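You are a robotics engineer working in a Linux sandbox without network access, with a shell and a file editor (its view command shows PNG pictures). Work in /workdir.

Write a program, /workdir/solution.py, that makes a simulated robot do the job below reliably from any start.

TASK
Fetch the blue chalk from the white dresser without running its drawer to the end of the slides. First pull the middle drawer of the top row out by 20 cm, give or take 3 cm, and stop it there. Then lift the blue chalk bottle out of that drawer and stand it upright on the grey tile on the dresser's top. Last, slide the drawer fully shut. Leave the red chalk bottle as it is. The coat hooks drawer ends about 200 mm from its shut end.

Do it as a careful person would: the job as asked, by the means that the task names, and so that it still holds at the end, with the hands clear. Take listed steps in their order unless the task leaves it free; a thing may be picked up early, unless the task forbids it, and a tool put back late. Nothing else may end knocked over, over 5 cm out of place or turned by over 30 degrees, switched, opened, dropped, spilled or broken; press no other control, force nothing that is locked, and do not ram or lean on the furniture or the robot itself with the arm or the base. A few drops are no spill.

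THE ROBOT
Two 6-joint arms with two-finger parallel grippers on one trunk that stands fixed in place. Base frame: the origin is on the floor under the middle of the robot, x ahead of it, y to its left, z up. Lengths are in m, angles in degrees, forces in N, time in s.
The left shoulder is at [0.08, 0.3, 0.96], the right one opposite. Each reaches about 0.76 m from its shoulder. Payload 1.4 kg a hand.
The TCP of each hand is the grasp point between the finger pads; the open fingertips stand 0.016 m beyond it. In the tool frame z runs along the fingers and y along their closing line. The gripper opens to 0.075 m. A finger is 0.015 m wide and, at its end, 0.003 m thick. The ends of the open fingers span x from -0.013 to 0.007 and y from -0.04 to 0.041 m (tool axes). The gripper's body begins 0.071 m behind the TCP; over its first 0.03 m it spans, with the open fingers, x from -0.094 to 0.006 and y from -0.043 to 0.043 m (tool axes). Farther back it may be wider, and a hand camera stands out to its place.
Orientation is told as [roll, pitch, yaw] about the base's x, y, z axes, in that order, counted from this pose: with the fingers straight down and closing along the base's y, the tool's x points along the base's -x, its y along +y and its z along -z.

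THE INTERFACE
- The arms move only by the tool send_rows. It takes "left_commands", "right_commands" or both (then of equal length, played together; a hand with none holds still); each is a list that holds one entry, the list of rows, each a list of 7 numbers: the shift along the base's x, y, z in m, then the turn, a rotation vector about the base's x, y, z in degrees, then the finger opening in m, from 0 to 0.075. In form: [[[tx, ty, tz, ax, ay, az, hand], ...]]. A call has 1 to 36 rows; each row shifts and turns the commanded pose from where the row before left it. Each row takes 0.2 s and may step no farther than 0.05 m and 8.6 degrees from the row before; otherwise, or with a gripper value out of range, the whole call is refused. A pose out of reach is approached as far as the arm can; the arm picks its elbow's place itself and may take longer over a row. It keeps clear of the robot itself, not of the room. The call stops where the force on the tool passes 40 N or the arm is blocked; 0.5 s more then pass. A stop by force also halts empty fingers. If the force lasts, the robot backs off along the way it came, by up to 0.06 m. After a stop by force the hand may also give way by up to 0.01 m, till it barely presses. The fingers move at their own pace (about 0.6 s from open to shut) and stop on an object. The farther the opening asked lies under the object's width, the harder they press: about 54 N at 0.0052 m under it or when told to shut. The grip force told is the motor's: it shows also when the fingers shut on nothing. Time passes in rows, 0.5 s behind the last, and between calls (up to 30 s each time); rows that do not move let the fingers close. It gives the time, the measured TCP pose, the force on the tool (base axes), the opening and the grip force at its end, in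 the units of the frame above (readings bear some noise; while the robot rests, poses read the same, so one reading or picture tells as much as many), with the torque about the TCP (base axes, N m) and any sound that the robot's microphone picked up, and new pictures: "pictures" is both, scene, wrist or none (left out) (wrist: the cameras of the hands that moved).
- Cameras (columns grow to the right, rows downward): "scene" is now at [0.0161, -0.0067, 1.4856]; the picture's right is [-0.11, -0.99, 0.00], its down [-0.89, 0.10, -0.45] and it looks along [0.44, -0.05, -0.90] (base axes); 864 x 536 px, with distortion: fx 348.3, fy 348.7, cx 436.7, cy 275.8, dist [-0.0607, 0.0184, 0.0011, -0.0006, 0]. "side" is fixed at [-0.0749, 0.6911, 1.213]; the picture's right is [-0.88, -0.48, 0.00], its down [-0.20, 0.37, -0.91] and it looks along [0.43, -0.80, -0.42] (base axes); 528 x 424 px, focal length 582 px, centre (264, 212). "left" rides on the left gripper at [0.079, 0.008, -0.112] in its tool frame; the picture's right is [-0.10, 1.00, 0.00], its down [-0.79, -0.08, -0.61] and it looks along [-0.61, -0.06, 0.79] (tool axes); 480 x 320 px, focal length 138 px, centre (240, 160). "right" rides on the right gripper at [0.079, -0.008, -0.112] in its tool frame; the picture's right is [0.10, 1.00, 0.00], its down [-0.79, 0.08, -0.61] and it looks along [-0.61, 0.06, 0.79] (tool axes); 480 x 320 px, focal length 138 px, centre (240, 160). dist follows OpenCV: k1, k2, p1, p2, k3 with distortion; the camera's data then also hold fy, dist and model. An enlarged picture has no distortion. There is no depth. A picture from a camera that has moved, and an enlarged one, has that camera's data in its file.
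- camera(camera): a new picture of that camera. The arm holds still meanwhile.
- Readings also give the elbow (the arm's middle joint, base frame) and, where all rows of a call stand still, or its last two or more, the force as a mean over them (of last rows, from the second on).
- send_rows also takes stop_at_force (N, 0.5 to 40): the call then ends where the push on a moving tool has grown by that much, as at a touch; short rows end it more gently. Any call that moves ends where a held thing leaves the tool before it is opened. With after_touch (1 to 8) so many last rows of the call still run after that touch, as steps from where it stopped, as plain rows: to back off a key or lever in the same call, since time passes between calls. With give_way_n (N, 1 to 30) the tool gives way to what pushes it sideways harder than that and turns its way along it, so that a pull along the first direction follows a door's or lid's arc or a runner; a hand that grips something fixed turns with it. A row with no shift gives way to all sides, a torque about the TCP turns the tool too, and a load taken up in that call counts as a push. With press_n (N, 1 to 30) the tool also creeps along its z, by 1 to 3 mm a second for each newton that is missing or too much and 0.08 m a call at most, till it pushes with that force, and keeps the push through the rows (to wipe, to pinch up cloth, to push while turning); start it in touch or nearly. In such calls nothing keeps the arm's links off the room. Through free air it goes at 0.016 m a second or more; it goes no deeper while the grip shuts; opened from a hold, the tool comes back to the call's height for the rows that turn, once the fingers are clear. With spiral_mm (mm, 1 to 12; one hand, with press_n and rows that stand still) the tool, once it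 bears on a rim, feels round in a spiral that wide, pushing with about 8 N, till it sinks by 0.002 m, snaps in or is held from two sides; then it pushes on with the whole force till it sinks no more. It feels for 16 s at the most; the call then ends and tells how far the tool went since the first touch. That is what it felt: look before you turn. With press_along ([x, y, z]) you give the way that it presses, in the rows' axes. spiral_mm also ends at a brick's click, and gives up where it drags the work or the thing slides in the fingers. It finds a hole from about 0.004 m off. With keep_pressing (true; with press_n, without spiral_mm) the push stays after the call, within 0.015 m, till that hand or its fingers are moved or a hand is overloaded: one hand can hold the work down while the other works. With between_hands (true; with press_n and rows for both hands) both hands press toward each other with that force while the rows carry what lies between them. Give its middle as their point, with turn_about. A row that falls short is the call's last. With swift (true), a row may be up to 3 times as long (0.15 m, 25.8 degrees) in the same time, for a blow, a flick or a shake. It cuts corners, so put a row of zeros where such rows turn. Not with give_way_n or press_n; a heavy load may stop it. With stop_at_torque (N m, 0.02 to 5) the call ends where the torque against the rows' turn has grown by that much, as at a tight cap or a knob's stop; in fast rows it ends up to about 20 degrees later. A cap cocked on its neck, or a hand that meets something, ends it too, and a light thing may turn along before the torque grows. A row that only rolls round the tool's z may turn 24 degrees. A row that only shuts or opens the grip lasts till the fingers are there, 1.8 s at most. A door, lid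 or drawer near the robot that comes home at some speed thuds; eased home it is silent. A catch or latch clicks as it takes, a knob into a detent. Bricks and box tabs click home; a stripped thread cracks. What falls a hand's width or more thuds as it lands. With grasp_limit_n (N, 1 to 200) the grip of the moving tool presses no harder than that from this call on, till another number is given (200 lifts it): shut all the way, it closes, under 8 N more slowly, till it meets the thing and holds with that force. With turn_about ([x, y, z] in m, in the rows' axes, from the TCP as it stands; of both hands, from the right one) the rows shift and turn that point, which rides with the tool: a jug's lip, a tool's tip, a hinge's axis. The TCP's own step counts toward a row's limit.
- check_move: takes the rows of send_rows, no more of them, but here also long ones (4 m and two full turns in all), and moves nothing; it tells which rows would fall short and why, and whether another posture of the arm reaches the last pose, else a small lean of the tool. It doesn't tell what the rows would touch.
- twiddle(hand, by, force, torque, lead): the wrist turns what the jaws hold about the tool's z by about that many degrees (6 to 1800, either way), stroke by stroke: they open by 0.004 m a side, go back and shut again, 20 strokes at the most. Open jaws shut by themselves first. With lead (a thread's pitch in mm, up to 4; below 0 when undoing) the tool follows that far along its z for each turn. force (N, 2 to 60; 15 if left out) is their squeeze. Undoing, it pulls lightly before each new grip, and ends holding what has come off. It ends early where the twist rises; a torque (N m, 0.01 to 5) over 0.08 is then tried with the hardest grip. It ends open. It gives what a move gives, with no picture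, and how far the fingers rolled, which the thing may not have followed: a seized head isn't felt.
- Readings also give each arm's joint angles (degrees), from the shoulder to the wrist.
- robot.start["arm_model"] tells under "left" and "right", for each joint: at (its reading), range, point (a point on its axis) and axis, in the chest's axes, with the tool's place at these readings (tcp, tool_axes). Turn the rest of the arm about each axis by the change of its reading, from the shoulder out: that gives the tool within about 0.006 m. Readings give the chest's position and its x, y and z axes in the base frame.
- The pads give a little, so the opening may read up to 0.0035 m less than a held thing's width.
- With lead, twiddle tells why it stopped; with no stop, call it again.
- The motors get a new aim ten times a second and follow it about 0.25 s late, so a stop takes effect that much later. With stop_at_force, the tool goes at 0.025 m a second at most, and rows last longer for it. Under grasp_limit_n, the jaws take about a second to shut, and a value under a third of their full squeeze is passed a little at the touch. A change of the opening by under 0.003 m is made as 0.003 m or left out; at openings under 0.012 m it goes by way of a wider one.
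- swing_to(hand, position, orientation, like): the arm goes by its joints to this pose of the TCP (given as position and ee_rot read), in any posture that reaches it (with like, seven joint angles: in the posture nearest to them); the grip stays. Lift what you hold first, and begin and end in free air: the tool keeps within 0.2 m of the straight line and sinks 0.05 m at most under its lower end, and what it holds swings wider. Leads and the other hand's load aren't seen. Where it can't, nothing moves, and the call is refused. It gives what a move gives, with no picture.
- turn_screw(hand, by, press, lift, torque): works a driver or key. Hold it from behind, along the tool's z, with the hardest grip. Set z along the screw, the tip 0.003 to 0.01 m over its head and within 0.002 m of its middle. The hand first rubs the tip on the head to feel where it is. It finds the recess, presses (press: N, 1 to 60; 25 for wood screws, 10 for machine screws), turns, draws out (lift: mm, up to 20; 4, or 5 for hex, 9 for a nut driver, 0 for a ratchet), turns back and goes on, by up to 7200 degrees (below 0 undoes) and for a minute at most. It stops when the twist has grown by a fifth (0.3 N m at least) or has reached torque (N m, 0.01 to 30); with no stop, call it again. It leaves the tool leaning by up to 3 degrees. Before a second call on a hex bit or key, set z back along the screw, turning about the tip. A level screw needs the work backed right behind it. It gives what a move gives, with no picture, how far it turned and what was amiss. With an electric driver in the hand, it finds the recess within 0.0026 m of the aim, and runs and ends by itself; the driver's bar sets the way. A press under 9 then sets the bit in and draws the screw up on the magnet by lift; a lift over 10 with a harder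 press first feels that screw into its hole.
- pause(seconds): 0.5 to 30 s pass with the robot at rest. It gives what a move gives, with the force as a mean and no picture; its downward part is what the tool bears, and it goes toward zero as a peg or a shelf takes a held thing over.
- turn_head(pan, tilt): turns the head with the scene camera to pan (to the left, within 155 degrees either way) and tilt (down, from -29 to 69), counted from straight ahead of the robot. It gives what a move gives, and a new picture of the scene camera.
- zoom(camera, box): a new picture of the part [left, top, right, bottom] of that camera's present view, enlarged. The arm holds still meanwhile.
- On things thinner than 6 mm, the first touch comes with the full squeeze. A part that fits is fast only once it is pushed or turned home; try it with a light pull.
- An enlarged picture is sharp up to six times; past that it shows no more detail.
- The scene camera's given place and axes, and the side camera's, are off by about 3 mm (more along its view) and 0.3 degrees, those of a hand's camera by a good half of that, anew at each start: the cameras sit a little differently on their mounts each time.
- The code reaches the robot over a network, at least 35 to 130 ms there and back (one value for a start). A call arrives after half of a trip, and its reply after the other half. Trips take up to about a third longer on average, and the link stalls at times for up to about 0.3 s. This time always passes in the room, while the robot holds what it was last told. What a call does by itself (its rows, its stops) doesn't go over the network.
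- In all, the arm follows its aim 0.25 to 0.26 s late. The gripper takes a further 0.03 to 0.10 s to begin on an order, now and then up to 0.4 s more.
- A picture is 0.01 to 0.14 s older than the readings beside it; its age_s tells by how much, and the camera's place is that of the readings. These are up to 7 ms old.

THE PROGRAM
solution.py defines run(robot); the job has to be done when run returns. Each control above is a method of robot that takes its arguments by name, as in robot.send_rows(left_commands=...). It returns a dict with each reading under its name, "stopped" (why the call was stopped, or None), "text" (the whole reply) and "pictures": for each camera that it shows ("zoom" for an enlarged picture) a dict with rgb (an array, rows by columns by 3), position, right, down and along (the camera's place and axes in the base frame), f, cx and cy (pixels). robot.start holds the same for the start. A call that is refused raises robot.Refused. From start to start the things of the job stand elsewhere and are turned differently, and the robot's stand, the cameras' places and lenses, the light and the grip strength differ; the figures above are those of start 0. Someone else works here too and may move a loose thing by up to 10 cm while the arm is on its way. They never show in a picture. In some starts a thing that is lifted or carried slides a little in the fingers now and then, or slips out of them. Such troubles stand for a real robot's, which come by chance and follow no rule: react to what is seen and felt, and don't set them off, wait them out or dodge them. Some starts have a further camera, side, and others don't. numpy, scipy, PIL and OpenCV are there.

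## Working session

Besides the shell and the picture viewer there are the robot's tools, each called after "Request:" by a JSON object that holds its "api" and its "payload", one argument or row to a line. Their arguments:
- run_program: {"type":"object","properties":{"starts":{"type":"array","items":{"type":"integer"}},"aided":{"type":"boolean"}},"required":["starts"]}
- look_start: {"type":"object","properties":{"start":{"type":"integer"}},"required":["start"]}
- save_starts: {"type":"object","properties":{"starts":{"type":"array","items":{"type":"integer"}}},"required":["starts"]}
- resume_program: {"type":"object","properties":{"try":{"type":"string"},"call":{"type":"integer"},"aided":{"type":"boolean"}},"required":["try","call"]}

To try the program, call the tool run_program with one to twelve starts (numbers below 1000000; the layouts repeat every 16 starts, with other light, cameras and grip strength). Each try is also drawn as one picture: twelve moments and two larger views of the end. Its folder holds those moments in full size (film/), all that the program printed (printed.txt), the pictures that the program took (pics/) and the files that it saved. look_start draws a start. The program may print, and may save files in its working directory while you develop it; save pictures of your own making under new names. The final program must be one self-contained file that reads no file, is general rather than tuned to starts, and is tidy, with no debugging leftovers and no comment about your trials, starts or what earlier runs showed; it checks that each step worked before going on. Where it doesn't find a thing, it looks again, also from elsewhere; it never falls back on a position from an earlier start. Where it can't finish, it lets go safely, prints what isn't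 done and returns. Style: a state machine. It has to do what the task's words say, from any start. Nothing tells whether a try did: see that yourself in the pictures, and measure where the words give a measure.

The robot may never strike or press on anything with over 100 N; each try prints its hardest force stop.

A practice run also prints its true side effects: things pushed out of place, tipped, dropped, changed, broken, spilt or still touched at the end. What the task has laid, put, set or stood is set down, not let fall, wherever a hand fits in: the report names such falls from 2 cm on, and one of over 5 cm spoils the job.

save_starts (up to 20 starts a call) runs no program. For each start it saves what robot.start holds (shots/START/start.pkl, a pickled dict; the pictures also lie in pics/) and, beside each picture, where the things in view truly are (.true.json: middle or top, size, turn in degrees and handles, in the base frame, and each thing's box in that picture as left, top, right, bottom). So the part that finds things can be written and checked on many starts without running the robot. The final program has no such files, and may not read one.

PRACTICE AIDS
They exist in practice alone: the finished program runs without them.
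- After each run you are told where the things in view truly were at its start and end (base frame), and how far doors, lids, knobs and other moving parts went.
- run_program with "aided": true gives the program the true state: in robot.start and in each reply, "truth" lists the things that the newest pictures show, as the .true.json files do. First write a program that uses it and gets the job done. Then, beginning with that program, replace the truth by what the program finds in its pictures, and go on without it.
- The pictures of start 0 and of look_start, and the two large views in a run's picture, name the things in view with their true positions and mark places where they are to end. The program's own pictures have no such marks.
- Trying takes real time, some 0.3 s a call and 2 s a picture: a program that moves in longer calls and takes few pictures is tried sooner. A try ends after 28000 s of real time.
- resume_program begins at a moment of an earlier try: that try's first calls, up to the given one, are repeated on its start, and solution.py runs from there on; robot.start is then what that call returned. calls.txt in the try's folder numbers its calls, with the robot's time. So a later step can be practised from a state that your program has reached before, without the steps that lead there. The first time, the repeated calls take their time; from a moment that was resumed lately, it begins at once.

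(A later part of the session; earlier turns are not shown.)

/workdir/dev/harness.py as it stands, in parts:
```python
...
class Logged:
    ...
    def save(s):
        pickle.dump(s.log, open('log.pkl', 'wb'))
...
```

```bash
cd /workdir; cat src/00_head.py src/40_body.py
```

```text
"""Fetch the blue chalk from the dresser's top middle drawer and stand it on the grey tile.

The state machine (class Job) runs:
    find_dresser -> grip_drawer -> slide -> leave_drawer -> check_drawer        the drawer is 20 cm out
    -> survey -> grasp -> carry -> line_up -> set_down -> survey                the bottle is on the tile
    -> grip_drawer -> push_shut -> leave_drawer -> check_drawer -> survey       the drawer is shut
    -> finish
check_drawer and survey measure the result and repeat what didn't work; any trouble leads to recover.
"""
import re
from collections import Counter, namedtuple

import cv2
import numpy as np
from scipy import ndimage
from scipy.linalg import block_diag
from scipy.optimize import least_squares
from scipy.spatial.distance import cdist
from scipy.spatial.transform import Rotation, Slerp

UP = np.array([0.0, 0.0, 1.0])

# The robot
TOOL_AT_ZERO = np.diag([-1.0, 1.0, -1.0])
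PLATE_BOX = ([-0.10, -0.46, 0.80], [0.162, 0.46, 0.872])
PEDESTAL_RADIUS = 0.06
MAST = np.array([-0.03, 0.0, 0.045])  # x, y and radius of the head's mast
WIDE_OPEN = 0.075
PALM_ROOM = 0.063  # how far behind the TCP the bottle's nozzle may reach
REACH_PER_DEGREE = 0.0012  # spare reach that is worth a degree of spare joint travel
SPARE_REACH = 0.003  # by so much an aim stays short of the arm's full stretch
ARM_STRETCH = 0.0004  # metres that the tool yields to a newton, unseen by the readings
JOINT_GIVE = np.array([1.0, 2.7])  # how the shoulder and the wrist's first joint yield to a torque, in proportion
MOST_OFF = 0.032  # a thing seen farther than this from its place has been moved
MOST_LAG, MOST_LAG_LOADED = 0.024, 0.055  # a hand farther than this from its aim presses on something

# The dresser, in its own frame (see Room); boxes are mirrored to the right
HANDLE_Z, ROW_PITCH, COLUMN_PITCH = 0.703, 0.24, 0.436
BAR_HALF, BAR_RADIUS, POST_SIDE, POST_RADIUS = 0.0575, 0.0045, 0.05, 0.004
FRONT, FRONT_INSIDE, FRONT_TOP = 0.034, 0.053, 0.809
FLOOR_Z, RIM_Z, INSIDE_HALF, BOARD = 0.593, 0.717, 0.191, 0.013  # the wooden box behind the front
TOP_EDGE, TOP_BACK, TOP_HALF, TOP_UNDER, TOP_Z, RAIL_UNDER = 0.026, 0.50, 0.665, 0.82, 0.84, 0.80
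WALL_SIDE = 0.76
SOFFIT_SIDE, SOFFIT_Z, SOFFIT_SLOPE = -0.26, 1.255, 0.33  # the sloping ceiling over the right part
CARCASS_BOXES = [([TOP_EDGE, -1, TOP_UNDER], [1, TOP_HALF, TOP_Z]),
                 ([FRONT_INSIDE, -1, RAIL_UNDER], [1, TOP_HALF, TOP_Z]),
                 ([FRONT, INSIDE_HALF + BOARD, 0], [1, TOP_HALF, TOP_Z]),
                 ([-BAR_RADIUS, COLUMN_PITCH - BAR_HALF, 0], [1, COLUMN_PITCH + BAR_HALF, HANDLE_Z + BAR_RADIUS])]
DRAWER_BOXES = [([FRONT, -1, 0], [FRONT_INSIDE, COLUMN_PITCH / 2, FRONT_TOP]),
                ([FRONT, -1, 0], [FRONT_INSIDE + BOARD, INSIDE_HALF, RIM_Z]),
                ([FRONT, INSIDE_HALF, 0], [1, INSIDE_HALF + BOARD, RIM_Z]),
                ([FRONT, -1, 0], [1, INSIDE_HALF, FLOOR_Z])]
CLUTTER_HEIGHT = 0.165
MAP_LOW, MAP_CELL = np.array([TOP_EDGE, -TOP_HALF]), 0.004

# The chalk bottles and the tile
BOTTLE_RADIUS, BOTTLE_BODY, BOTTLE_HEIGHT = 0.0255, 0.118, 0.16
TILE_HALF, TILE_Z = 0.075, 0.849
TILE_SHADE = 0.9  # the tile is darker than this share of the wood's brightness

# Grips on the bottle: the fingers' tilt from its axis and their height over its foot
GRIPS = np.array([(tilt, height) for tilt in range(-10, 91, 5) for height in (0.072, 0.085, 0.099, 0.112)
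                  if (BOTTLE_HEIGHT - height) * np.cos(np.radians(tilt)) < PALM_ROOM])
GRIP_COST = 0.2 * np.exp((GRIPS[:, 1] - BOTTLE_BODY) / 0.012)  # a high grip leaves the bottle little room to slide
REGRASP_COST = 0.15
AROUND_BOTTLE, AROUND_BAR = 0.069, 0.03  # finger openings
BOTTLE_SQUEEZE = 40
STANDOFF, HOVER = 0.06, 0.04

# The drawer's travel
OPEN_LEAST, OPEN_WISHED, OPEN_MOST = 0.177, 0.216, 0.224
HALF_SHUT, SHUT_WITHIN = 0.13, 0.002
MOST_DRAG, STUCK_FORCE, FIRM_PUSH = 28.0, 7.0, 26.0
MOST_VISITS = 12

# Sight
HEAD_TILT = 57.0
GLANCES = (0, 25, -25)  # the head's pans, from facing the dresser, that are tried in turn
OUTLINE_WORTH = 20  # an outline tells as much as so many points measured apart
HAND_DOUBT = [0.008] * 3 + [0.06] * 3  # how far a hand may be shifted, and turned about its wrist
PLACE_DOUBT = [0.012, 0.012, 0.008] + [0.005] * 3  # the same for a carried bottle, about its foot
SEAT_DOUBT = [0.008, 0.0015, 0.008, 0.005, 0.08, 0.005]  # and for a bottle between the pads, in the tool's axes
CLEAR_TURN = np.radians(12)  # a smaller turn of the bottle can't be told from reflections on the fingers

# Paths
ARC = 0.22  # metres of path that a radian of turn counts for
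ROOM_ENOUGH, ROOM_WANTED, TAUTNESS = 0.006, 0.06, 2.0




# --------------------------------------------------------------------------- the robot

class Trouble(Exception):
    """A step cannot be carried out as planned."""


class Hand:
    """One arm: what it reads, what it was told to hold, and how far it truly is from its reading."""

    def __init__(self, robot, name):
        self.robot, self.name, self.reading = robot, name, robot.start
        self.side = 1 if name == "left" else -1
        self.arm = Arm(robot.start["arm_model"][name], np.array(robot.start["chest position"], float))
        self.grip, self.aim, self.error = WIDE_OPEN, self.read(), (np.zeros(3), np.eye(3))

    def read(self):
        turn = Rotation.from_euler("xyz", self.reading[self.name + "_ee_rot"], degrees=True)
        return np.array(self.reading[self.name + "_position"], float), turn.as_matrix() @ TOOL_AT_ZERO

    def pose(self):
        p, axes = self.read()
        return p + axes @ self.error[0], axes @ self.error[1]

    def wrist(self):
        p, axes = self.pose()
        return p + axes @ self.arm.wrist_in_tool

    def correct(self, shift, turn):
        """Take in that the hand is truly where this motion takes it."""
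        (p, axes), (read_p, read_axes) = self.pose(), self.read()
        self.error = (shift + turn @ p - read_p) @ read_axes, read_axes.T @ turn @ axes

    def start_afresh(self):
        """Forget the error; the hand, empty and in free air, is at its aim."""
        self.aim, self.error = self.read(), (np.zeros(3), np.eye(3))

    def lag(self):
        return self.aim[0] - self.read()[0]

    def width(self):
        return self.reading[self.name + "_width"]

    def force(self):
        return np.array(self.reading[self.name + "_force"], float)

    def spheres(self):
        """Spheres (x, y, z, radius) over the arm as it stands, from its base to its fingertips."""
        p, axes = self.pose()
        _, centres, radii = self.arm.solve(p, axes)
        balls = hand_spheres(self.width())
        upper_arm = np.c_[np.linspace(centres[-1], self.arm.base, 6), np.full(6, 0.06)]
        return np.vstack([np.c_[centres, radii], upper_arm, np.c_[p + balls[:, :3] @ axes.T, balls[:, 3]]])

    def play(self, rows, **options):
        """Play rows and keep track of the aim; tells whether all were played with the arm's links clear."""
        was_leaning = "leant on" in self.reading["text"]
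        self.reading = self.robot.send_rows(**{self.name + "_commands": [np.asarray(rows).tolist()]}, **options)
        self.grip, text = rows[-1][6], self.reading["text"]
        if self.reading["stopped"]:
            self.aim = self.read()
            return False
        short = re.search(r"out of reach.*?row (\d+)", text)
        played = rows[:int(short[1])] if short else rows
        for row in played:
            self.aim = self.aim[0] + row[:3], turned(self.aim[1], np.radians(row[3:6]))
        return len(played) == len(rows) and (was_leaning or "leant on" not in text)

    def set_grip(self, opening, **options):
        self.play([[0.0] * 6 + [opening]], **options)

    def rows(self, p, axes, step):
        """Rows that lead the aim along poses, starting and ending gently."""
        p, axes = np.vstack([self.aim[0], p]), np.concatenate([[self.aim[1]], axes])
        count = int(np.ceil(path_run(p, axes)[-1] / step)) + 2
        pace = np.minimum(np.minimum(np.arange(1, count + 1), np.arange(count, 0, -1)), 3)
        p, axes = resample(p, axes, np.r_[0, np.cumsum(pace)] / pace.sum())
        return np.c_[np.diff(p, axis=0), np.degrees(turn_between(axes[:-1], axes[1:])), np.full(count, self.grip)]

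    def can_aim(self, p, axes):
        """Whether the robot itself finds the straight way to this aim within reach."""
        rows = self.rows([p], [axes], 0.03)
        return "fall short" not in self.robot.check_move(**{self.name + "_commands": [rows.tolist()]})["text"]

    def follow(self, p, axes, step):
        """Lead the aim along poses; tells whether it got to the last one."""
        rows = self.rows(p, axes, step)
        return all(self.play(part) for part in np.array_split(rows, int(np.ceil(len(rows) / 36))))

    def glide(self, p, axes, step):
        return self.follow([p], [axes], step)

    def nudge(self, shift, step):
        return self.glide(self.aim[0] + shift, self.aim[1], step)

    def steer(self, p, axes, step):
        """Lead the tool along poses, aiming off by as much as it hangs off its aim; ease off if it is held back."""
        loaded = self.grip == 0
        most = MOST_LAG_LOADED if loaded else MOST_LAG
        lag = self.lag() / max(1, np.linalg.norm(self.lag()) / (0.7 * most))
        twist = turn_between(self.read()[1], self.aim[1])
        axes = axes @ self.error[1].T
        p, axes = p - axes @ self.error[0] + lag, turned(axes, twist)
        if self.follow(self.arm.within_reach(p, axes), axes, step) and np.linalg.norm(self.lag()) <= most:
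            return
        cause = self.reading["stopped"] or "it can go no farther"
        self.glide(self.read()[0] + lag * loaded, turned(self.read()[1], twist * loaded), 0.01)
        if np.linalg.norm(self.lag()) > most:  # it gave way freely, so it is the record of the aim that is off
            self.aim = self.read()
        raise Trouble(f"the {self.name} arm was stopped: {cause}")

    def track(self, path, start=0, end=None):
        """Follow a path in stretches, the shorter and slower the less room there is."""
        run = path_run(path.p, path.axes)
        end = len(run) - 1 if end is None else end
        while start < end:
            stretch = np.clip(6 * np.minimum.accumulate(path.gap[start:end + 1]) - 0.03, 0.02, 0.3)
            count = max(1, np.sum(run[start:end + 1] - run[start] <= stretch) - 1)
            part = slice(start + 1, start + count + 1)
            self.steer(path.p[part], path.axes[part], np.clip(stretch[count] / 5, 0.008, 0.03))
            start += count

    def draw_back(self, shift):
        """Move straight on in short stretches, keeping to the line."""
        p, axes = self.pose()
        for share in (0.15, 0.35, 0.65, 1):
            self.steer(p[None] + share * shift, axes[None], 0.008)

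    def settle(self, p, axes, within=0.002):
        """Bring the tool, in free air, to a pose nearby."""
        for _ in range(4):
            now_p, now_axes = self.pose()
            if np.linalg.norm(p - now_p) < within and np.linalg.norm(turn_between(now_axes, axes)) < np.radians(2):
                break
            self.steer(p[None], axes[None], 0.008)

    def take_up(self):
        """Take the weight of what is held, so that the arm's sag doesn't drag it toward the robot."""
        p, axes = self.read()
        shift, turn = self.arm.bracing(p, axes)
        for rise in (0.014, 0.008, 0.006, 0.005, 0.005):
            played = self.glide(self.aim[0] + rise * shift, turned(self.aim[1], rise * turn), 0.008)
            if self.reading["stopped"]:
                raise Trouble(f"the {self.name} arm was stopped: {self.reading['stopped']}")
            if not played or self.read()[0][2] - p[2] > 0.004:
                break

    def touch_down(self, farthest):
        """Sink till what is held bears on something; tells whether it did."""
        top = self.read()[0][2]
        free_lag = self.lag()[2]
        while top - self.read()[0][2] < farthest:
            before = self.read()[0][2]
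            if not self.nudge(-0.005 * UP, 0.005):
                return False
            if before - self.read()[0][2] > 0.0025:
                free_lag = self.lag()[2]
            elif free_lag - self.lag()[2] > 0.011 + 0.15 * abs(free_lag):  # an arm that sags more also sticks more
                return self.nudge(0.006 * UP, 0.005)
        return False


class Eyes:
    """The head's camera and those of the hands."""

    def __init__(self, robot, hands):
        self.robot, self.pan, self.scene = robot, None, View(robot.start["pictures"]["scene"])
        self.mounts = {hand: (Lens(robot.start["pictures"][hand.name]), *hand.read()) for hand in hands}

    def look(self, pan):
        """A new view from the head, turned to this pan."""
        if pan == self.pan:
            reply = self.robot.camera(camera="scene")
        else:
            reply = self.robot.turn_head(pan=float(pan), tilt=HEAD_TILT)
        self.pan, self.scene = pan, View(reply["pictures"]["scene"])
        return self.scene

    def close_up(self, points, margin, hand=None):
        """An enlarged view of points, from the head or from a hand; None if they are out of sight.

        A hand's view is set where the hand truly is, as far as that is known.
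        """
        around = (points[:, None] + margin * np.vstack([np.eye(3), -np.eye(3)])).reshape(-1, 3)
        lens = self.scene
        if hand:
            (lens, start_p, start_axes), (p, axes) = self.mounts[hand], hand.pose()
            around = start_p + (around - p) @ axes @ start_axes.T
        if lens.hidden(around, []).mean() > 0.7:
            return None
        pixels = np.clip(lens.pixels(around), 0, lens.size)
        half = lens.size * np.clip((np.ptp(pixels, axis=0) / lens.size).max(), 1 / 6, 1) / 2
        middle = np.clip((pixels.min(axis=0) + pixels.max(axis=0)) / 2, half, lens.size - half)
        box = [int(round(v)) for v in (*(middle - half), *(middle + half))]
        view = View(self.robot.zoom(camera=hand.name if hand else "scene", box=box)["pictures"]["zoom"])
        if hand:
            turn = axes @ hand.read()[1].T
            view.position, view.axes = p + turn @ (view.position - hand.read()[0]), view.axes @ turn.T
        return view
```

```bash
cd /workdir; cat src/20_plan.py; ls runs | tail -12; ls runs/027_start215 runs/027_start215/film; cat runs/027_start215/printed.txt; cat runs/027_start215/calls.txt | sed -n 50,100p | cut -c1-220
```

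```text
# --------------------------------------------------------------------------- planning

Hold = namedtuple("Hold", "hand p axes way opening")  # a tool pose at a thing, the way back out and the jaws' gap
Path = namedtuple("Path", "p axes gap")  # tool poses, and the room that each has


def alike(a, b):
    return a.hand is b.hand and np.linalg.norm(a.p - b.p) < 0.03 and np.linalg.norm(turn_between(a.axes, b.axes)) < 0.3


def path_run(p, axes):
    """The length along a path at each of its poses, turns included."""
    turns = np.linalg.norm(turn_between(axes[:-1], axes[1:]), axis=1)
    return np.r_[0, np.cumsum(np.maximum(np.linalg.norm(np.diff(p, axis=0), axis=1), ARC * turns) + 1e-9)]


def resample(p, axes, shares):
    """The poses at these shares of a path's length."""
    run = path_run(p, axes)
    at = np.clip(shares, 0, 1) * run[-1]
    return (np.stack([np.interp(at, run, column) for column in p.T], axis=1),
            Slerp(run, Rotation.from_matrix(axes))(at).as_matrix())


def through(poses, spacing, most=1000):
    """Evenly spaced poses on the straight lines through the given ones."""
    p, axes = (np.array(part) for part in zip(*poses))
    return resample(p, axes, np.linspace(0, 1, int(np.clip(path_run(p, axes)[-1] / spacing, 4, most))))


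def risk(slack, gap):
    """A cost for having little joint travel (degrees) or room (m) to spare; infinite with none."""
    cost = np.exp(-np.abs(gap) / 0.009) + np.exp(-np.abs(gap) / 0.003) + 0.2 * np.exp(-np.abs(slack) / 6)
    return np.where((slack > 0) & (gap > 0), cost, np.inf)


class Checker:
    """Tells how much room one arm has, with what it carries, and finds paths for it."""

    def __init__(self, arm, room, opening, others=(), load=None):
        self.arm, self.room, self.others = arm, room, others
        self.balls = hand_spheres(opening) if load is None else np.vstack([hand_spheres(opening), load])

    def spheres(self, p, axes):
        slack, centres, radii = self.arm.solve(p, axes)
        carried = p[..., None, :] + self.balls[:, :3] @ np.swapaxes(axes, -1, -2)
        return slack, np.concatenate([centres, carried], axis=-2), np.r_[radii, self.balls[:, 3]]

    def gaps(self, p, axes):
        """The joints' slack and each sphere's distance from whatever is nearest."""
        slack, centres, radii = self.spheres(p, axes)
        x, y, z = np.moveaxis(centres, -1, 0)
        gap = np.minimum(self.room.distance(centres), box_distance(x, y, z, *PLATE_BOX))
        gap = np.minimum(gap, np.hypot(x - MAST[0], y - MAST[1]) - MAST[2])
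        carried = np.s_[..., -len(self.balls):]
        from_base = np.hypot(x[carried] - self.arm.base[0], y[carried] - self.arm.base[1])
        gap[carried] = np.minimum(gap[carried], from_base - PEDESTAL_RADIUS)
        if len(self.others):
            apart = cdist(centres.reshape(-1, 3), self.others[:, :3]) - self.others[:, 3]
            gap = np.minimum(gap, apart.min(axis=1).reshape(gap.shape))
        return slack, gap - radii

    def margins(self, p, axes):
        slack, gaps = self.gaps(p, axes)
        return slack, gaps.min(axis=-1)

    def holds(self, p, axes, axis, detail):
        """For tool poses at a bottle with this axis: the cost of each, and its best way in and out."""
        cost, way = np.full(len(p), np.inf), np.zeros_like(p)
        kept = np.flatnonzero(self.arm.solve(p, axes)[0] > 0)
        at_bottle = risk(*self.margins(p[kept], axes[kept]))
        kept, at_bottle = kept[at_bottle < np.inf], at_bottle[at_bottle < np.inf]
        p, axes, distances = p[kept], axes[kept], np.linspace(STANDOFF, 0, detail, endpoint=False)
        for slant in np.radians(np.linspace(0, 87, 2 * detail)):
            out = axis * np.cos(slant) + np.cross(axis, axes[..., 1]) * np.sin(slant)
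            on_way = [risk(*self.margins(p + out * distance, axes)) for distance in distances]
            total = np.max([at_bottle, *on_way], axis=0) + 0.2 * on_way[0] + 0.05 * (1 + dot(out, axes[..., 2]))
            better = total < cost[kept]
            cost[kept[better]], way[kept[better]] = total[better], out[better]
        return cost, way

    def straight(self, *poses):
        p, axes = through(poses, 0.004)
        return Path(p, axes, self.margins(p, axes)[1])

    def over(self, hold):
        """The pose just above a hold; drawn back as far as the arm's reach asks for."""
        back = np.outer(np.arange(0, 0.061, 0.005), unit((self.arm.base - hold.p) * [1, 1, 0]))
        above = hold.p + HOVER * UP + back
        slack = self.arm.solve(above, np.repeat([hold.axes], len(back), axis=0))[0]
        return above[np.argmax(np.minimum(slack, 8))], hold.axes

    def roomier(self, p, axes):
        """The pose close to this one that has most room."""
        steps = np.column_stack(grid(*[[0, -1, 1]] * 6))
        p, axes = p + 0.008 * steps[:, :3], turned(axes, 0.05 * steps[:, 3:])
        slack, gap = self.margins(p, axes)
        best = np.argmax(np.minimum(gap, 0.02) + 0.001 * np.minimum(slack, 3) - 0.0003 * np.abs(steps).sum(axis=1))
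        return p[best], axes[best]

    def way_up(self, p, axes):
        """Poses that lead from this one, between the drawer's front and the top, to over the top."""
        rise = TILE_Z + HOVER - ((p + self.balls[:, :3] @ axes.T)[:, 2] - self.balls[:, 3]).min()
        if rise <= 0:
            return [(p, axes)]
        shift, swing = grid(np.arange(-0.09, 0.051, 0.01), [0, -15, 15, -30, 30])
        foot, turns = p + np.outer(shift, self.room.inward), turned(axes, np.outer(np.radians(swing), UP))
        shaft = foot[:, None] + np.outer(np.linspace(min(rise, 0.015), rise, 14), UP)
        slack, gap = self.margins(shaft, np.repeat(turns[:, None], 14, axis=1))
        rating = np.minimum(gap, 0.03).min(axis=1) + 0.0003 * np.minimum(slack, 10).min(axis=1)
        best = np.argmax(rating - 0.05 * np.abs(shift) - 0.0001 * np.abs(swing))
        return [(p, axes), (shaft[best, 0], turns[best]), (shaft[best, -1], turns[best])]

    def route(self, start, goal):
        """A clear path from one pose to another, or None.

        Rough paths are relaxed in turn till one keeps nearly as much room as its ends allow;
        else the roomiest is taken.
        """
        up, down = self.way_up(*start), self.way_up(*goal)[::-1]
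        middle = (up[-1][0] + down[0][0]) / 2 - self.arm.base
        azimuth = bearing(middle)
        tilt = np.mean([np.degrees(np.arccos(-axes[2, 2])) for _, axes in (start, goal)])
        ahead = level_jaws(azimuth, tilt)
        near = self.arm.base + level(azimuth) * (0.28 + 0.2 * np.sin(np.radians(tilt)))
        guesses = [up + [(self.arm.base + middle, ahead)] + down, up + [(near + 0.08 * UP, ahead)] + down]
        if np.linalg.norm(turn_between(start[1], goal[1])) < 2:
            guesses.insert(0, up + down)
            guesses.insert(0 if np.linalg.norm(goal[0] - start[0]) < 0.15 else 3, [start, goal])

        ends = np.array([start[0], goal[0]])
        end_slack, end_gap = self.margins(ends, np.array([start[1], goal[1]]))
        best, best_rating = None, 0.0
        for guess in guesses:
            p, axes = through(zip(*self.relax(*through(guess, 0.016, 60))), 0.004)
            slack, gap = self.margins(p, axes)
            fair_gap = np.minimum((end_gap - 0.003 + 0.15 * cdist(p, ends)).min(axis=1), 0.02)
            rating = min(1 + (gap - fair_gap).min() / 0.016, 1 + (slack.min() - min(end_slack.min() - 2, 4)) / 4)
            if rating > best_rating:
                best, best_rating = Path(p, axes, gap), rating
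            if rating >= 0.9:
                break
        return best

    def relax(self, p, axes):
        """Pull a chain of poses taut while pushing it off obstacles and joint limits."""
        def poses(x):
            return x[..., :3], turned(axes, (x[..., 3:] - heading) / ARC * UP)

        def strain(x):
            slack, gaps = self.gaps(*poses(x))
            near = np.maximum(ROOM_WANTED - gaps, 0)
            return np.concatenate([0.004 * np.maximum(20 - slack, 0)[..., None], 400 * near ** 3], axis=-1)

        def cost(x):
            return np.sum(strain(x) ** 2) + TAUTNESS * np.sum(np.diff(x, axis=0) ** 2)

        n = len(p)
        heading = ARC * np.r_[0, np.cumsum(turn_between(axes[:-1], axes[1:])[:, 2])][:, None]
        x = np.c_[p, heading]
        chain = np.diff(np.eye(n), axis=0)
        chain = TAUTNESS * np.kron(chain.T @ chain, np.eye(4))
        damping, now = 1.0, cost(x)
        for _ in range(40):
            probes = strain(x + 1e-3 * np.vstack([np.zeros(4), np.eye(4)])[:, None])
            slope = np.moveaxis((probes[1:] - probes[0]) / 1e-3, 0, -1)
            hessian = chain + block_diag(*(np.swapaxes(slope, 1, 2) @ slope))
            gradient = chain @ x.ravel() + np.einsum("nsk,ns->nk", slope, probes[0]).ravel()
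            step = np.linalg.solve(hessian[4:-4, 4:-4] + damping * np.eye(4 * n - 8), -gradient[4:-4])
            moved = x + np.pad(step.reshape(-1, 4), ((1, 1), (0, 0))) / max(1, np.abs(step).max() / 0.02)
            then = cost(moved)
            if then < now:
                x, now, damping = moved, then, damping / 3
            else:
                damping *= 5
            if np.abs(step).max() < 3e-4:
                break
        return poses(x)


class Planner:
    """Chooses how to take the bottle and where to stand it.

    A grip that fits into the drawer may be too steep to reach the tile. Then the bottle is first
    stood where there is more room, in the drawer or on the top, and taken again with a flatter grip.
    """

    def __init__(self, hands, room):
        self.checkers = {hand: Checker(hand.arm, room, AROUND_BOTTLE) for hand in hands}
        tile = room.tile
        offsets = np.arange(0, TILE_HALF - BOTTLE_RADIUS, 0.007)
        toward = [level(bearing(hand.arm.base - tile.middle)) for hand in hands]
        on_tile = np.vstack([tile.middle + np.outer(offsets, direction) for direction in toward])
        depth, side = grid(TOP_EDGE + np.array([0.05, 0.075]), np.arange(-0.45, 0.46, 0.05))
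        on_top = room.world(np.c_[depth, side, TOP_Z + 0 * side])
        clear = np.minimum(np.minimum(depth - TOP_EDGE, -tile.margin(on_top)), room.room_on_top(on_top) - 0.02)
        on_top, clear = on_top[clear > 0.04], clear[clear > 0.04]
        depth, side = grid(FRONT_INSIDE - room.opening + np.array([0.1, 0.125]), [-0.03, 0.03])
        self.spots = np.vstack([on_tile, on_top, room.world(np.c_[depth, side, FLOOR_Z + 0 * side])])
        margin = np.r_[TILE_HALF - np.linalg.norm(on_tile - tile.middle, axis=1), clear, TILE_HALF + 0 * side]
        own_cost = np.exp((BOTTLE_RADIUS - margin) / 0.012)

        swings = [np.arange(-120, 121, 15) if spot[2] < TOP_Z else [0, -20, 20, -40, 40] for spot in self.spots]
        self.spot_of = np.repeat(np.arange(len(swings)), [len(s) for s in swings])
        self.swing = np.concatenate(swings)
        self.stand_cost = {hand: np.full((len(GRIPS), len(self.spots)), np.inf) for hand in hands}
        for hand, table in self.stand_cost.items():
            for row, (tilt, height) in zip(table, GRIPS):
                held = Bottle(np.zeros(3), UP).in_tool(height * UP, level_jaws(0.0, tilt))
                np.minimum.at(row, self.spot_of, self.stands(hand, held)[0])

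        every = np.vstack(list(self.stand_cost.values()))
        taking = every + np.tile(GRIP_COST, len(hands))[:, None] + REGRASP_COST
        final = np.arange(len(self.spots)) < len(on_tile)
        self.spot_cost = np.where(final, own_cost, np.inf)
        for _ in range(2):
            onward = (every + self.spot_cost).min(axis=1)
            self.spot_cost = own_cost + np.where(final, 0, (taking + onward[:, None]).min(axis=0))

    def stands(self, hand, held):
        """Costs, poses and ways out for standing a held bottle upright, for each spot and swing."""
        checker, spots = self.checkers[hand], self.spots[self.spot_of]
        tilt = np.degrees(np.arctan2(-held.axis[0], -held.axis[2]))
        axes = level_jaws(bearing(spots - checker.arm.base) + self.swing, tilt)
        p = spots - axes @ held.foot
        cost, way = checker.holds(p, axes, UP, detail=2)
        return cost + 0.0004 * np.abs(self.swing), p, axes, way

    def places(self, hand, held):
        """Holds that stand the held bottle upright: the best first, those that lead nowhere last."""
        cost, p, axes, way = self.stands(hand, held)
        cost += np.minimum(self.spot_cost[self.spot_of], 10)
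        return [Hold(hand, p[i], axes[i], way[i], AROUND_BOTTLE) for i in np.argsort(cost) if cost[i] < np.inf]

    def grasps(self, bottle):
        """Holds on the bottle that lead on to the tile, the best first; the search is finer around the best."""
        row, azimuth = grid(range(len(GRIPS)), np.arange(0, 360, 7.5))
        row = row.astype(int)
        finer = np.column_stack(grid([0], [-2.5, 0, 2.5], [-1.5, 0, 1.5], [-0.004, 0, 0.004]))
        found = []
        for hand in self.checkers:
            onward = GRIP_COST + (self.stand_cost[hand] + self.spot_cost).min(axis=1)
            grips = np.c_[onward[row], azimuth, GRIPS[row]]
            best = np.argsort(self.takes(hand, bottle, grips)[0])[:25]
            cost, p, axes, way = self.takes(hand, bottle, np.vstack([grips, *(grips[best, None] + finer)]))
            usable = np.flatnonzero(cost < np.inf)
            found += [(cost[i], Hold(hand, p[i], axes[i], way[i], AROUND_BOTTLE)) for i in usable]
        return [hold for _, hold in sorted(found, key=lambda entry: entry[0])]

    def takes(self, hand, bottle, grips):
        """Costs, poses and ways in for grips on the bottle, given as: cost from there on, azimuth, tilt, height."""
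        checker, (onward, azimuth, tilt, height) = self.checkers[hand], grips.T
        fits = (height <= GRIPS[:, 1].max()) & ((BOTTLE_HEIGHT - height) * np.cos(np.radians(tilt)) < PALM_ROOM)
        p, axes = bottle.at(height), bottle.frame() @ level_jaws(azimuth, tilt)
        cost, way = checker.holds(p, axes, bottle.axis, detail=4)
        cramped = 0.5 * np.exp(-np.abs(checker.arm.solve(p, axes)[0]) / 4)  # no joint travel is left for corrections
        sideways = 0.03 * np.abs(axes[..., 1] @ unit(bottle.foot - checker.arm.base))
        return np.where(fits, cost + onward + cramped + sideways, np.inf), p, axes, way
026_start135
026_start138
027_start208
027_start209
027_start210
027_start211
027_start212
027_start213
027_start214
027_start215
028_start213
028_start215
runs/027_start215:
calls.txt
film
film.png
pics
printed.txt
solution.py

runs/027_start215/film:
00_0s.png
01_27s.png
02_57s.png
03_93s.png
04_122s.png
05_162s.png
06_207s.png
07_239s.png
08_261s.png
09_278s.png
10_295s.png
11_326s.png
carry: the left arm was stopped: stopped in row 9 (left hand): the held thing left the tool; the commanded pose is now the measured one
grasp: no clear way for the hand
grasp: no clear way for the hand
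grasp: no clear way for the hand
grasp: no clear way for the hand
grasp: no clear way for the hand
grasp: no clear way for the hand
grasp: no clear way for the hand
grasp: no clear way for the hand
grasp: no clear way for the hand
grasp: no clear way for the hand
Too many attempts at: check_drawer.
Not done: stand the blue chalk on the tile; shut the drawer; check the result.
50 64.2 s send_rows
51 66.8 s send_rows
52 68.3 s send_rows
53 68.4 s zoom
54 69.8 s send_rows
55 71.4 s send_rows
56 71.4 s zoom
57 72.7 s send_rows
58 74.4 s send_rows
59 74.5 s zoom
60 75.7 s send_rows
61 77.5 s send_rows
62 78.6 s send_rows
63 78.7 s zoom
64 80.4 s send_rows
65 81.7 s send_rows
66 83.8 s send_rows
67 85.1 s send_rows
68 86.5 s send_rows
69 87.6 s send_rows
70 88.8 s send_rows
71 90.5 s send_rows
72 92.1 s send_rows
73 93.5 s send_rows
74 95.4 s send_rows
75 98.2 s send_rows
76 99.8 s send_rows
77 100.9 s send_rows
78 103.9 s send_rows
79 106.7 s send_rows
80 108.0 s send_rows
81 108.1 s camera
82 108.1 s zoom
83 108.3 s camera
84 108.4 s zoom
85 111.5 s send_rows
86 114.5 s send_rows
87 114.5 s zoom
88 116.7 s send_rows
89 116.7 s zoom
90 119.9 s send_rows
91 122.2 s send_rows
92 124.5 s send_rows
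93 127.4 s send_rows
94 129.8 s send_rows
95 129.8 s zoom
96 131.0 s send_rows
97 132.6 s send_rows
98 132.6 s zoom
99 134.4 s send_rows
100 134.5 s zoom
```

```bash
cd /workdir; cat > solution.py <<'EOF'
def run(robot):
    print(robot.start["text"])
    print(robot.camera(camera="scene")["text"][:100])
    robot.camera(camera="left")
EOF
cat dev/mk.sh; cat dev/none.py | head -70
```

```text
#!/bin/bash
cd /workdir; if [ -z "$1" ]; then cat src/*.py > solution.py; else cat src/*.py dev/harness.py "$@" > solution.py; fi; python3 -c "import ast;ast.parse(open('solution.py').read())"
```

Request:
{"api": "resume_program", "payload": {
  "try": "027_start215",
  "call": 74
}}

```text
start 215: the program ran to its end; ended at 96 s after 2 calls; force stops 0; side effects: chalk is still touched; picture: runs/029_start215/film.png
truly, at the start (base frame, m): coat hooks drawer middle [0.747, -0.05, 0.645], slid to 0.0 (shut 0.0, open 0.32); floor tile middle [0.683, 0.035, 0.844], turned 24.0 degrees; paint tin middle [0.711, 0.371, 0.901], turned -92.0 degrees; wall tile middle [0.696, -0.528, 0.85], turned -89.0 degrees; wall tile middle [0.696, -0.53, 0.864], turned -91.0 degrees; wood filler tub middle [0.71, 0.512, 0.882], turned -88.0 degrees; wall tile middle [0.696, -0.529, 0.843], turned -90.0 degrees; chalk bottle middle [0.77, -0.23, 0.92], turned -90.0 degrees; wall tile middle [0.696, -0.531, 0.857], turned -91.0 degrees; rosettes drawer middle [0.747, 0.386, 0.645], slid to 0.0 (shut 0.0, open 0.32); paint tin middle [0.834, 0.37, 0.901], turned -86.0 degrees
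truly, at the end (base frame, m): coat hooks drawer middle [0.533, -0.05, 0.645], slid to 0.2134 (shut 0.0, open 0.32); chalk bottle middle [0.492, -0.069, 0.767], turned -59.0 degrees; floor tile middle [0.683, 0.035, 0.844], turned 24.0 degrees; coat hook middle [0.448, -0.182, 0.613], turned -92.0 degrees; coat hook middle [0.686, -0.1, 0.613], turned -180.0 degrees; coat hook middle [0.686, 0.0, 0.613], turned -180.0 degrees; coat hook middle [0.746, -0.1, 0.613], turned -180.0 degrees; chalk bottle middle [0.77, -0.23, 0.92], turned -90.0 degrees; coat hook middle [0.746, 0.0, 0.613], turned -180.0 degrees
truly, parts that move: coat hooks drawer slides from 0 (shut) to 320 (open) mm: 0 at the start, 0 to 213.4 on the way, 213.4 at the end; rosettes drawer slides from 0 (shut) to 320 (open) mm: 0 at the start, 0 to 0 on the way, 0 at the end; spare drawer slides from 0 (shut) to 320 (open) mm: 0 at the start, 0 to 0 on the way, 0 at the end
t: 95.4
left_position: [0.4925, -0.0676, 0.8197]
left_ee_rot: [1.8, -59.4, -91.5]
left_force: [4.6, -2.3, -4.9]
left_ft_torque: [-0.04, 0.01, -0.05]
left_width: 0.0492
left_grip_force: 29.7
left_joint angles: [29.8, 52.0, 0.0, 81.2, 6.2, 42.1, -41.9]
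left_elbow: [0.2579, 0.1859, 1.122]
right_position: [0.2483, -0.4604, 0.9692]
right_ee_rot: [-1.0, -10.8, -41.1]
right_force: [-0.9, 0.9, -1.1]
right_ft_torque: [0.0, -0.05, 0.04]
right_width: 0.0302
right_grip_force: 0.0
right_joint angles: [-39.8, -5.7, 0.0, 111.5, 63.4, 91.2, 1.3]
right_elbow: [0.0549, -0.296, 1.2227]
left joints allow a turn about the tool's z of: [70.0, -160.0]
chest position: [0.0001, -0.0, 0.9599]
chest axes: [[1.0, 0.0, 0.0], [0.0, 1.0, 0.0], [0.0, 0.0, 1.0]]
head pan, tilt: [-5.1, 57.0]
taken
```

Request:
{"api": "resume_program", "payload": {
  "try": "027_start215",
  "call": 75
}}

```text
start 215: the program ran to its end; ended at 98 s after 2 calls; force stops 0; side effects: chalk is still touched; picture: runs/030_start215/film.png
truly, at the start (base frame, m): coat hooks drawer middle [0.747, -0.05, 0.645], slid to 0.0 (shut 0.0, open 0.32); floor tile middle [0.683, 0.035, 0.844], turned 24.0 degrees; paint tin middle [0.711, 0.371, 0.901], turned -92.0 degrees; wall tile middle [0.696, -0.528, 0.85], turned -89.0 degrees; wall tile middle [0.696, -0.53, 0.864], turned -91.0 degrees; wood filler tub middle [0.71, 0.512, 0.882], turned -88.0 degrees; wall tile middle [0.696, -0.529, 0.843], turned -90.0 degrees; chalk bottle middle [0.77, -0.23, 0.92], turned -90.0 degrees; wall tile middle [0.696, -0.531, 0.857], turned -91.0 degrees; rosettes drawer middle [0.747, 0.386, 0.645], slid to 0.0 (shut 0.0, open 0.32); paint tin middle [0.834, 0.37, 0.901], turned -86.0 degrees
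truly, at the end (base frame, m): coat hooks drawer middle [0.533, -0.05, 0.645], slid to 0.2134 (shut 0.0, open 0.32); chalk bottle middle [0.539, -0.012, 0.933], turned -20.0 degrees; floor tile middle [0.683, 0.035, 0.844], turned 24.0 degrees; chalk bottle middle [0.77, -0.23, 0.92], turned -90.0 degrees; coat hook middle [0.686, 0.0, 0.613], turned -180.0 degrees; coat hook middle [0.686, -0.1, 0.613], turned -180.0 degrees; paint tin middle [0.711, 0.371, 0.901], turned -92.0 degrees; coat hook middle [0.746, 0.0, 0.613], turned -180.0 degrees; coat hook middle [0.746, -0.1, 0.613], turned -180.0 degrees
truly, parts that move: coat hooks drawer slides from 0 (shut) to 320 (open) mm: 0 at the start, 0 to 213.4 on the way, 213.4 at the end; rosettes drawer slides from 0 (shut) to 320 (open) mm: 0 at the start, 0 to 0 on the way, 0 at the end
t: 97.8
left_position: [0.5402, -0.0095, 0.982]
left_ee_rot: [1.4, -59.2, -52.8]
left_force: [-3.2, 1.5, -5.7]
left_ft_torque: [-0.05, -0.09, -0.05]
left_width: 0.0496
left_grip_force: 30.4
left_joint angles: [28.1, 29.0, 0.0, 85.2, 8.7, 70.4, -13.1]
left_elbow: [0.1909, 0.2299, 1.191]
right_position: [0.2483, -0.4605, 0.9692]
right_ee_rot: [-1.0, -10.8, -41.1]
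right_force: [-0.9, 0.8, -1.0]
right_ft_torque: [0.0, -0.05, 0.04]
right_width: 0.0302
right_grip_force: 0.0
right_joint angles: [-39.8, -5.7, 0.0, 111.5, 63.4, 91.2, 1.3]
right_elbow: [0.0549, -0.296, 1.2227]
left joints allow a turn about the tool's z of: [100.0, -130.0]
chest position: [0.0001, -0.0, 0.9599]
chest axes: [[1.0, 0.0, 0.0], [0.0, 1.0, 0.0], [0.0, 0.0, 1.0]]
head pan, tilt: [-5.1, 57.0]
taken
```

```bash
cd /workdir; cat solution.py; ls runs/029_start215 runs/029_start215/pics; ls runs | tail -4
```

```text
def run(robot):
    print(robot.start["text"])
    print(robot.camera(camera="scene")["text"][:100])
    robot.camera(camera="left")
runs/029_start215:
calls.txt
film
film.png
pics
printed.txt
solution.py

runs/029_start215/pics:
092_scene.json
092_scene.png
093_left.json
093_left.png
028_start213
028_start215
029_start215
030_start215
```

Request:
{"api": "resume_program", "payload": {
  "try": "027_start215",
  "call": 76
}}

```text
start 215: the program ran to its end; ended at 99 s after 2 calls; force stops 0; side effects: chalk is still touched; picture: runs/031_start215/film.png
truly, at the start (base frame, m): coat hooks drawer middle [0.747, -0.05, 0.645], slid to 0.0 (shut 0.0, open 0.32); floor tile middle [0.683, 0.035, 0.844], turned 24.0 degrees; paint tin middle [0.711, 0.371, 0.901], turned -92.0 degrees; wall tile middle [0.696, -0.528, 0.85], turned -89.0 degrees; wall tile middle [0.696, -0.53, 0.864], turned -91.0 degrees; wood filler tub middle [0.71, 0.512, 0.882], turned -88.0 degrees; wall tile middle [0.696, -0.529, 0.843], turned -90.0 degrees; chalk bottle middle [0.77, -0.23, 0.92], turned -90.0 degrees; wall tile middle [0.696, -0.531, 0.857], turned -91.0 degrees; rosettes drawer middle [0.747, 0.386, 0.645], slid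 to 0.0 (shut 0.0, open 0.32); paint tin middle [0.834, 0.37, 0.901], turned -86.0 degrees
truly, at the end (base frame, m): coat hooks drawer middle [0.533, -0.05, 0.645], slid to 0.2134 (shut 0.0, open 0.32); chalk bottle middle [0.552, -0.016, 0.954], turned -19.0 degrees; floor tile middle [0.683, 0.035, 0.844], turned 24.0 degrees; chalk bottle middle [0.77, -0.23, 0.92], turned -90.0 degrees; coat hook middle [0.686, 0.0, 0.613], turned -180.0 degrees; coat hook middle [0.686, -0.1, 0.613], turned -180.0 degrees; paint tin middle [0.711, 0.371, 0.901], turned -92.0 degrees; coat hook middle [0.746, 0.0, 0.613], turned -180.0 degrees
truly, parts that move: coat hooks drawer slides from 0 (shut) to 320 (open) mm: 0 at the start, 0 to 213.4 on the way, 213.4 at the end; rosettes drawer slides from 0 (shut) to 320 (open) mm: 0 at the start, 0 to 0 on the way, 0 at the end
t: 99.3
left_position: [0.5501, -0.0131, 1.0051]
left_ee_rot: [3.7, -62.2, -53.8]
left_force: [6.9, -3.2, -2.7]
left_ft_torque: [0.02, 0.13, -0.05]
left_width: 0.0492
left_grip_force: 29.7
left_joint angles: [28.1, 28.7, 0.0, 82.7, 8.1, 71.0, -12.4]
left_elbow: [0.1899, 0.2309, 1.191]
right_position: [0.2483, -0.4605, 0.9693]
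right_ee_rot: [-1.0, -10.8, -41.1]
right_force: [-0.9, 0.8, -1.0]
right_ft_torque: [0.0, -0.06, 0.04]
right_width: 0.0302
right_grip_force: 0.0
right_joint angles: [-39.8, -5.7, 0.0, 111.5, 63.4, 91.2, 1.3]
right_elbow: [0.0549, -0.296, 1.2227]
left joints allow a turn about the tool's z of: [100.0, -130.0]
chest position: [0.0001, -0.0, 0.9599]
chest axes: [[1.0, 0.0, 0.0], [0.0, 1.0, 0.0], [0.0, 0.0, 1.0]]
head pan, tilt: [-5.1, 57.0]
taken
```

```bash
cd /workdir; python3 -c "
from PIL import Image
import glob
fs=sorted(glob.glob('runs/029_start215/pics/*.png'))+sorted(glob.glob('runs/030_start215/pics/*.png'))
print(fs)
ims=[Image.open(f).convert('RGB') for f in fs]
W=864+480
out=Image.new('RGB',(W,536*2))
for i in range(2):
    out.paste(ims[2*i],(0,536*i)); out.paste(ims[2*i+1],(864,536*i))
out.save('pics/slip215.png')
"
```

```text
['runs/029_start215/pics/092_scene.png', 'runs/029_start215/pics/093_left.png', 'runs/030_start215/pics/093_scene.png', 'runs/030_start215/pics/094_left.png']
```

```bash
cd /workdir; grep -h -B3 "held thing left" runs/*/log.txt | grep -v '^TROUBLE' | cut -c1-260; grep -l "held thing left" runs/*/printed.txt | xargs grep -H "held thing left" | cut -c1-200; ls runs | wc -l
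```

```text
  [132] t181.3 r n4 d[ 0.  0. 12.] a[-0. -0. -0.] g0.000 -> [0.3891, -0.0042, 0.6937] [-2.9, -46.2, 94.6] lag [-0.  0.  7.] F [0.9, 0.5, -4.7] w 0.0511 33.6  
  [133] t183.2 r n4 d[ 2.  1. 11.] a[ 0. -0. -0.] g0.000 -> [0.3873, -0.0071, 0.7043] [-2.3, -45.4, 93.8] lag [3. 4. 7.] F [1.6, 0.2, -3.3] w 0.0508 31.0  
  [134] t184.3 r n3 d[3. 4. 0.] a[ 1. -1.  0.] g0.000 -> [0.388, -0.0063, 0.7045] [-2.7, -45.6, 94.1] lag [6. 7. 7.] F [0.0, -0.6, -1.9] w 0.0508 31.2  
  [135] t187.8 r n7 d[ 7.  1. 32.] a[ 1. -0. -2.] g0.000 -> [0.3974, 0.0016, 0.74] [-4.2, -47.9, 93.3] lag [ 4. -0.  3.] F [-2.2, -1.0, 1.0] w 0.0203 33.2 stopped in row 7 (right hand): the held thing left the tool; the commanded pose is now the measured one [
--
  [106] t142.5 l n4 d[ 0.  0. -5.] a[0. 0. 0.] g0.000 -> [0.5672, 0.3002, 0.9604] [0.7, -48.2, -4.1] lag [ 9. -1. 11.] F [2.7, -1.6, 0.5] w 0.0493 28.7  
  [107] t143.9 l n4 d[ 0.  0. -5.] a[0. 0. 0.] g0.000 -> [0.5672, 0.2994, 0.9577] [0.7, -48.3, -4.2] lag [ 9. -1.  9.] F [0.2, -0.3, 0.1] w 0.0493 28.7  
  [108] t146.0 l n4 d[ 0.  0. -5.] a[0. 0. 0.] g0.000 -> [0.5822, 0.2996, 0.9696] [1.5, -53.2, -5.2] lag [-6. -1. -8.] F [-6.0, 0.0, -0.8] w 0.0389 18.6  
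  [109] t147.9 l n4 d[0. 0. 6.] a[0. 0. 0.] g0.000 -> [0.5842, 0.2984, 0.9732] [1.5, -53.8, -5.3] lag [-8.  0. -6.] F [-0.4, 0.4, -0.1] w 0.0115 30.6 stopped in row 2 (left hand): the held thing left the tool; the commanded pose is now the measured one ['stopp
--
  [74] t96.9 l n4 d[ 0. -1. 11.] a[-0. -0.  0.] g0.000 -> [0.4186, 0.0119, 0.7068] [-0.6, -51.8, -97.6] lag [ 5. -8. 11.] F [4.7, -0.7, -5.7] w 0.0502 34.3  
  [75] t98.3 l n4 d[ 7. -6.  7.] a[-2. -2. -0.] g0.000 -> [0.4207, 0.0095, 0.7082] [0.4, -52.2, -98.2] lag [ 10. -12.  17.] F [-0.1, 0.0, -4.6] w 0.0502 34.0  
  [76] t99.7 l n4 d[ 5. -4.  6.] a[-1. -1. -0.] g0.000 -> [0.4278, 0.005, 0.7151] [2.7, -53.0, -100.3] lag [  8. -11.  16.] F [3.1, -0.4, -5.8] w 0.0502 33.9  
  [77] t101.8 l n6 d[10.  6. 24.] a[-0.  0.  2.] g0.000 -> [0.4371, 0.002, 0.7445] [4.2, -54.8, -100.6] lag [ 8. -3. 11.] F [-5.2, 1.1, 1.6] w 0.0214 35.5 stopped in row 5 (left hand): the held thing left the tool; the commanded pose is now the measured one ['
--
  [64] t82.6 l n4 d[ 4. -4. 10.] a[-1. -1. -0.] g0.000 -> [0.4551, -0.0783, 0.7211] [-4.0, -60.5, -101.5] lag [ 9. -9. 21.] F [1.6, -1.2, -4.1] w 0.0511 0.7  
  [65] t84.0 l n4 d[ 5. -6.  6.] a[-2. -2. -1.] g0.000 -> [0.4599, -0.0826, 0.7255] [-0.9, -61.0, -104.2] lag [  9. -10.  22.] F [4.8, -2.7, -6.7] w 0.0495 29.6  
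  [66] t85.9 l n7 d[21.  1. 31.] a[-1. -0.  3.] g0.000 -> [0.4782, -0.0835, 0.7496] [-0.1, -62.5, -102.6] lag [12. -8. 30.] F [0.5, -1.3, -5.2] w 0.0495 29.8  
  [67] t88.1 l n8 d[ 30.  54. 167.] a[-1.  1. 35.] g0.000 -> [0.5111, -0.0482, 0.9154] [4.1, -65.4, -78.9] lag [ 9. 11. 31.] F [0.8, -0.4, -2.9] w 0.014 0.1 stopped in row 7 (left hand): the held thing left the tool; the commanded pose is now the measured one 
--
  END grasp opening 0.2126 bottle None held B[ 0.1011 -0.      0.0437][-0.916 -0.003 -0.4  ] hold H left [ 0.458 -0.084  0.705] az-102 t67 way50 T[0.6788 0.0309 0.849 ] err [(array([5.4, 1. , 5.4]), array([-0.2,  0.2,  0.6]))]
STATE carry cpu7
  [68] t89.4 l n4 d[ 0. -0. 12.] a[-0.  3.  3.] g0.000 -> [0.4656, -0.0835, 0.7302] [-4.7, -66.5, -94.7] lag [ 9. -8. 24.] F [0.0, 0.7, -4.6] w 0.0502 31.9  
  [69] t91.9 l n7 d[26. 19. 72.] a[-0.  1. 12.] g0.000 -> [0.496, -0.0758, 0.8112] [-2.0, -68.6, -87.5] lag [ 5.  3. 16.] F [-6.4, 2.2, 1.3] w 0.0042 0.2 stopped in row 7 (left hand): the held thing left the tool; the commanded pose is now the measured one ['s
  [70] t93.5 l n5 d[ 9. -8. 24.] a[-2. -3. -0.] g0.000 -> [0.5022, -0.0812, 0.8228] [2.9, -69.7, -92.1] lag [ 3. -3. 13.] F [0.4, -0.7, -3.7] w 0.0 30.0  
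runs/015_start13/printed.txt:carry: the right arm was stopped: stopped in row 7 (right hand): the held thing left the tool; the commanded pose is now the measured one
runs/016_start4/printed.txt:carry: the left arm was stopped: stopped in row 5 (left hand): the held thing left the tool; the commanded pose is now the measured one
runs/019_start39/printed.txt:carry: the left arm was stopped: stopped in row 7 (left hand): the held thing left the tool; the commanded pose is now the measured one
runs/027_start213/printed.txt:carry: the left arm was stopped: stopped in row 4 (left hand): the held thing left the tool; the commanded pose is now the measured one
runs/027_start215/printed.txt:carry: the left arm was stopped: stopped in row 9 (left hand): the held thing left the tool; the commanded pose is now the measured one
runs/028_start215/printed.txt:carry: the left arm was stopped: stopped in row 7 (left hand): the held thing left the tool; the commanded pose is now the measured one
119
```

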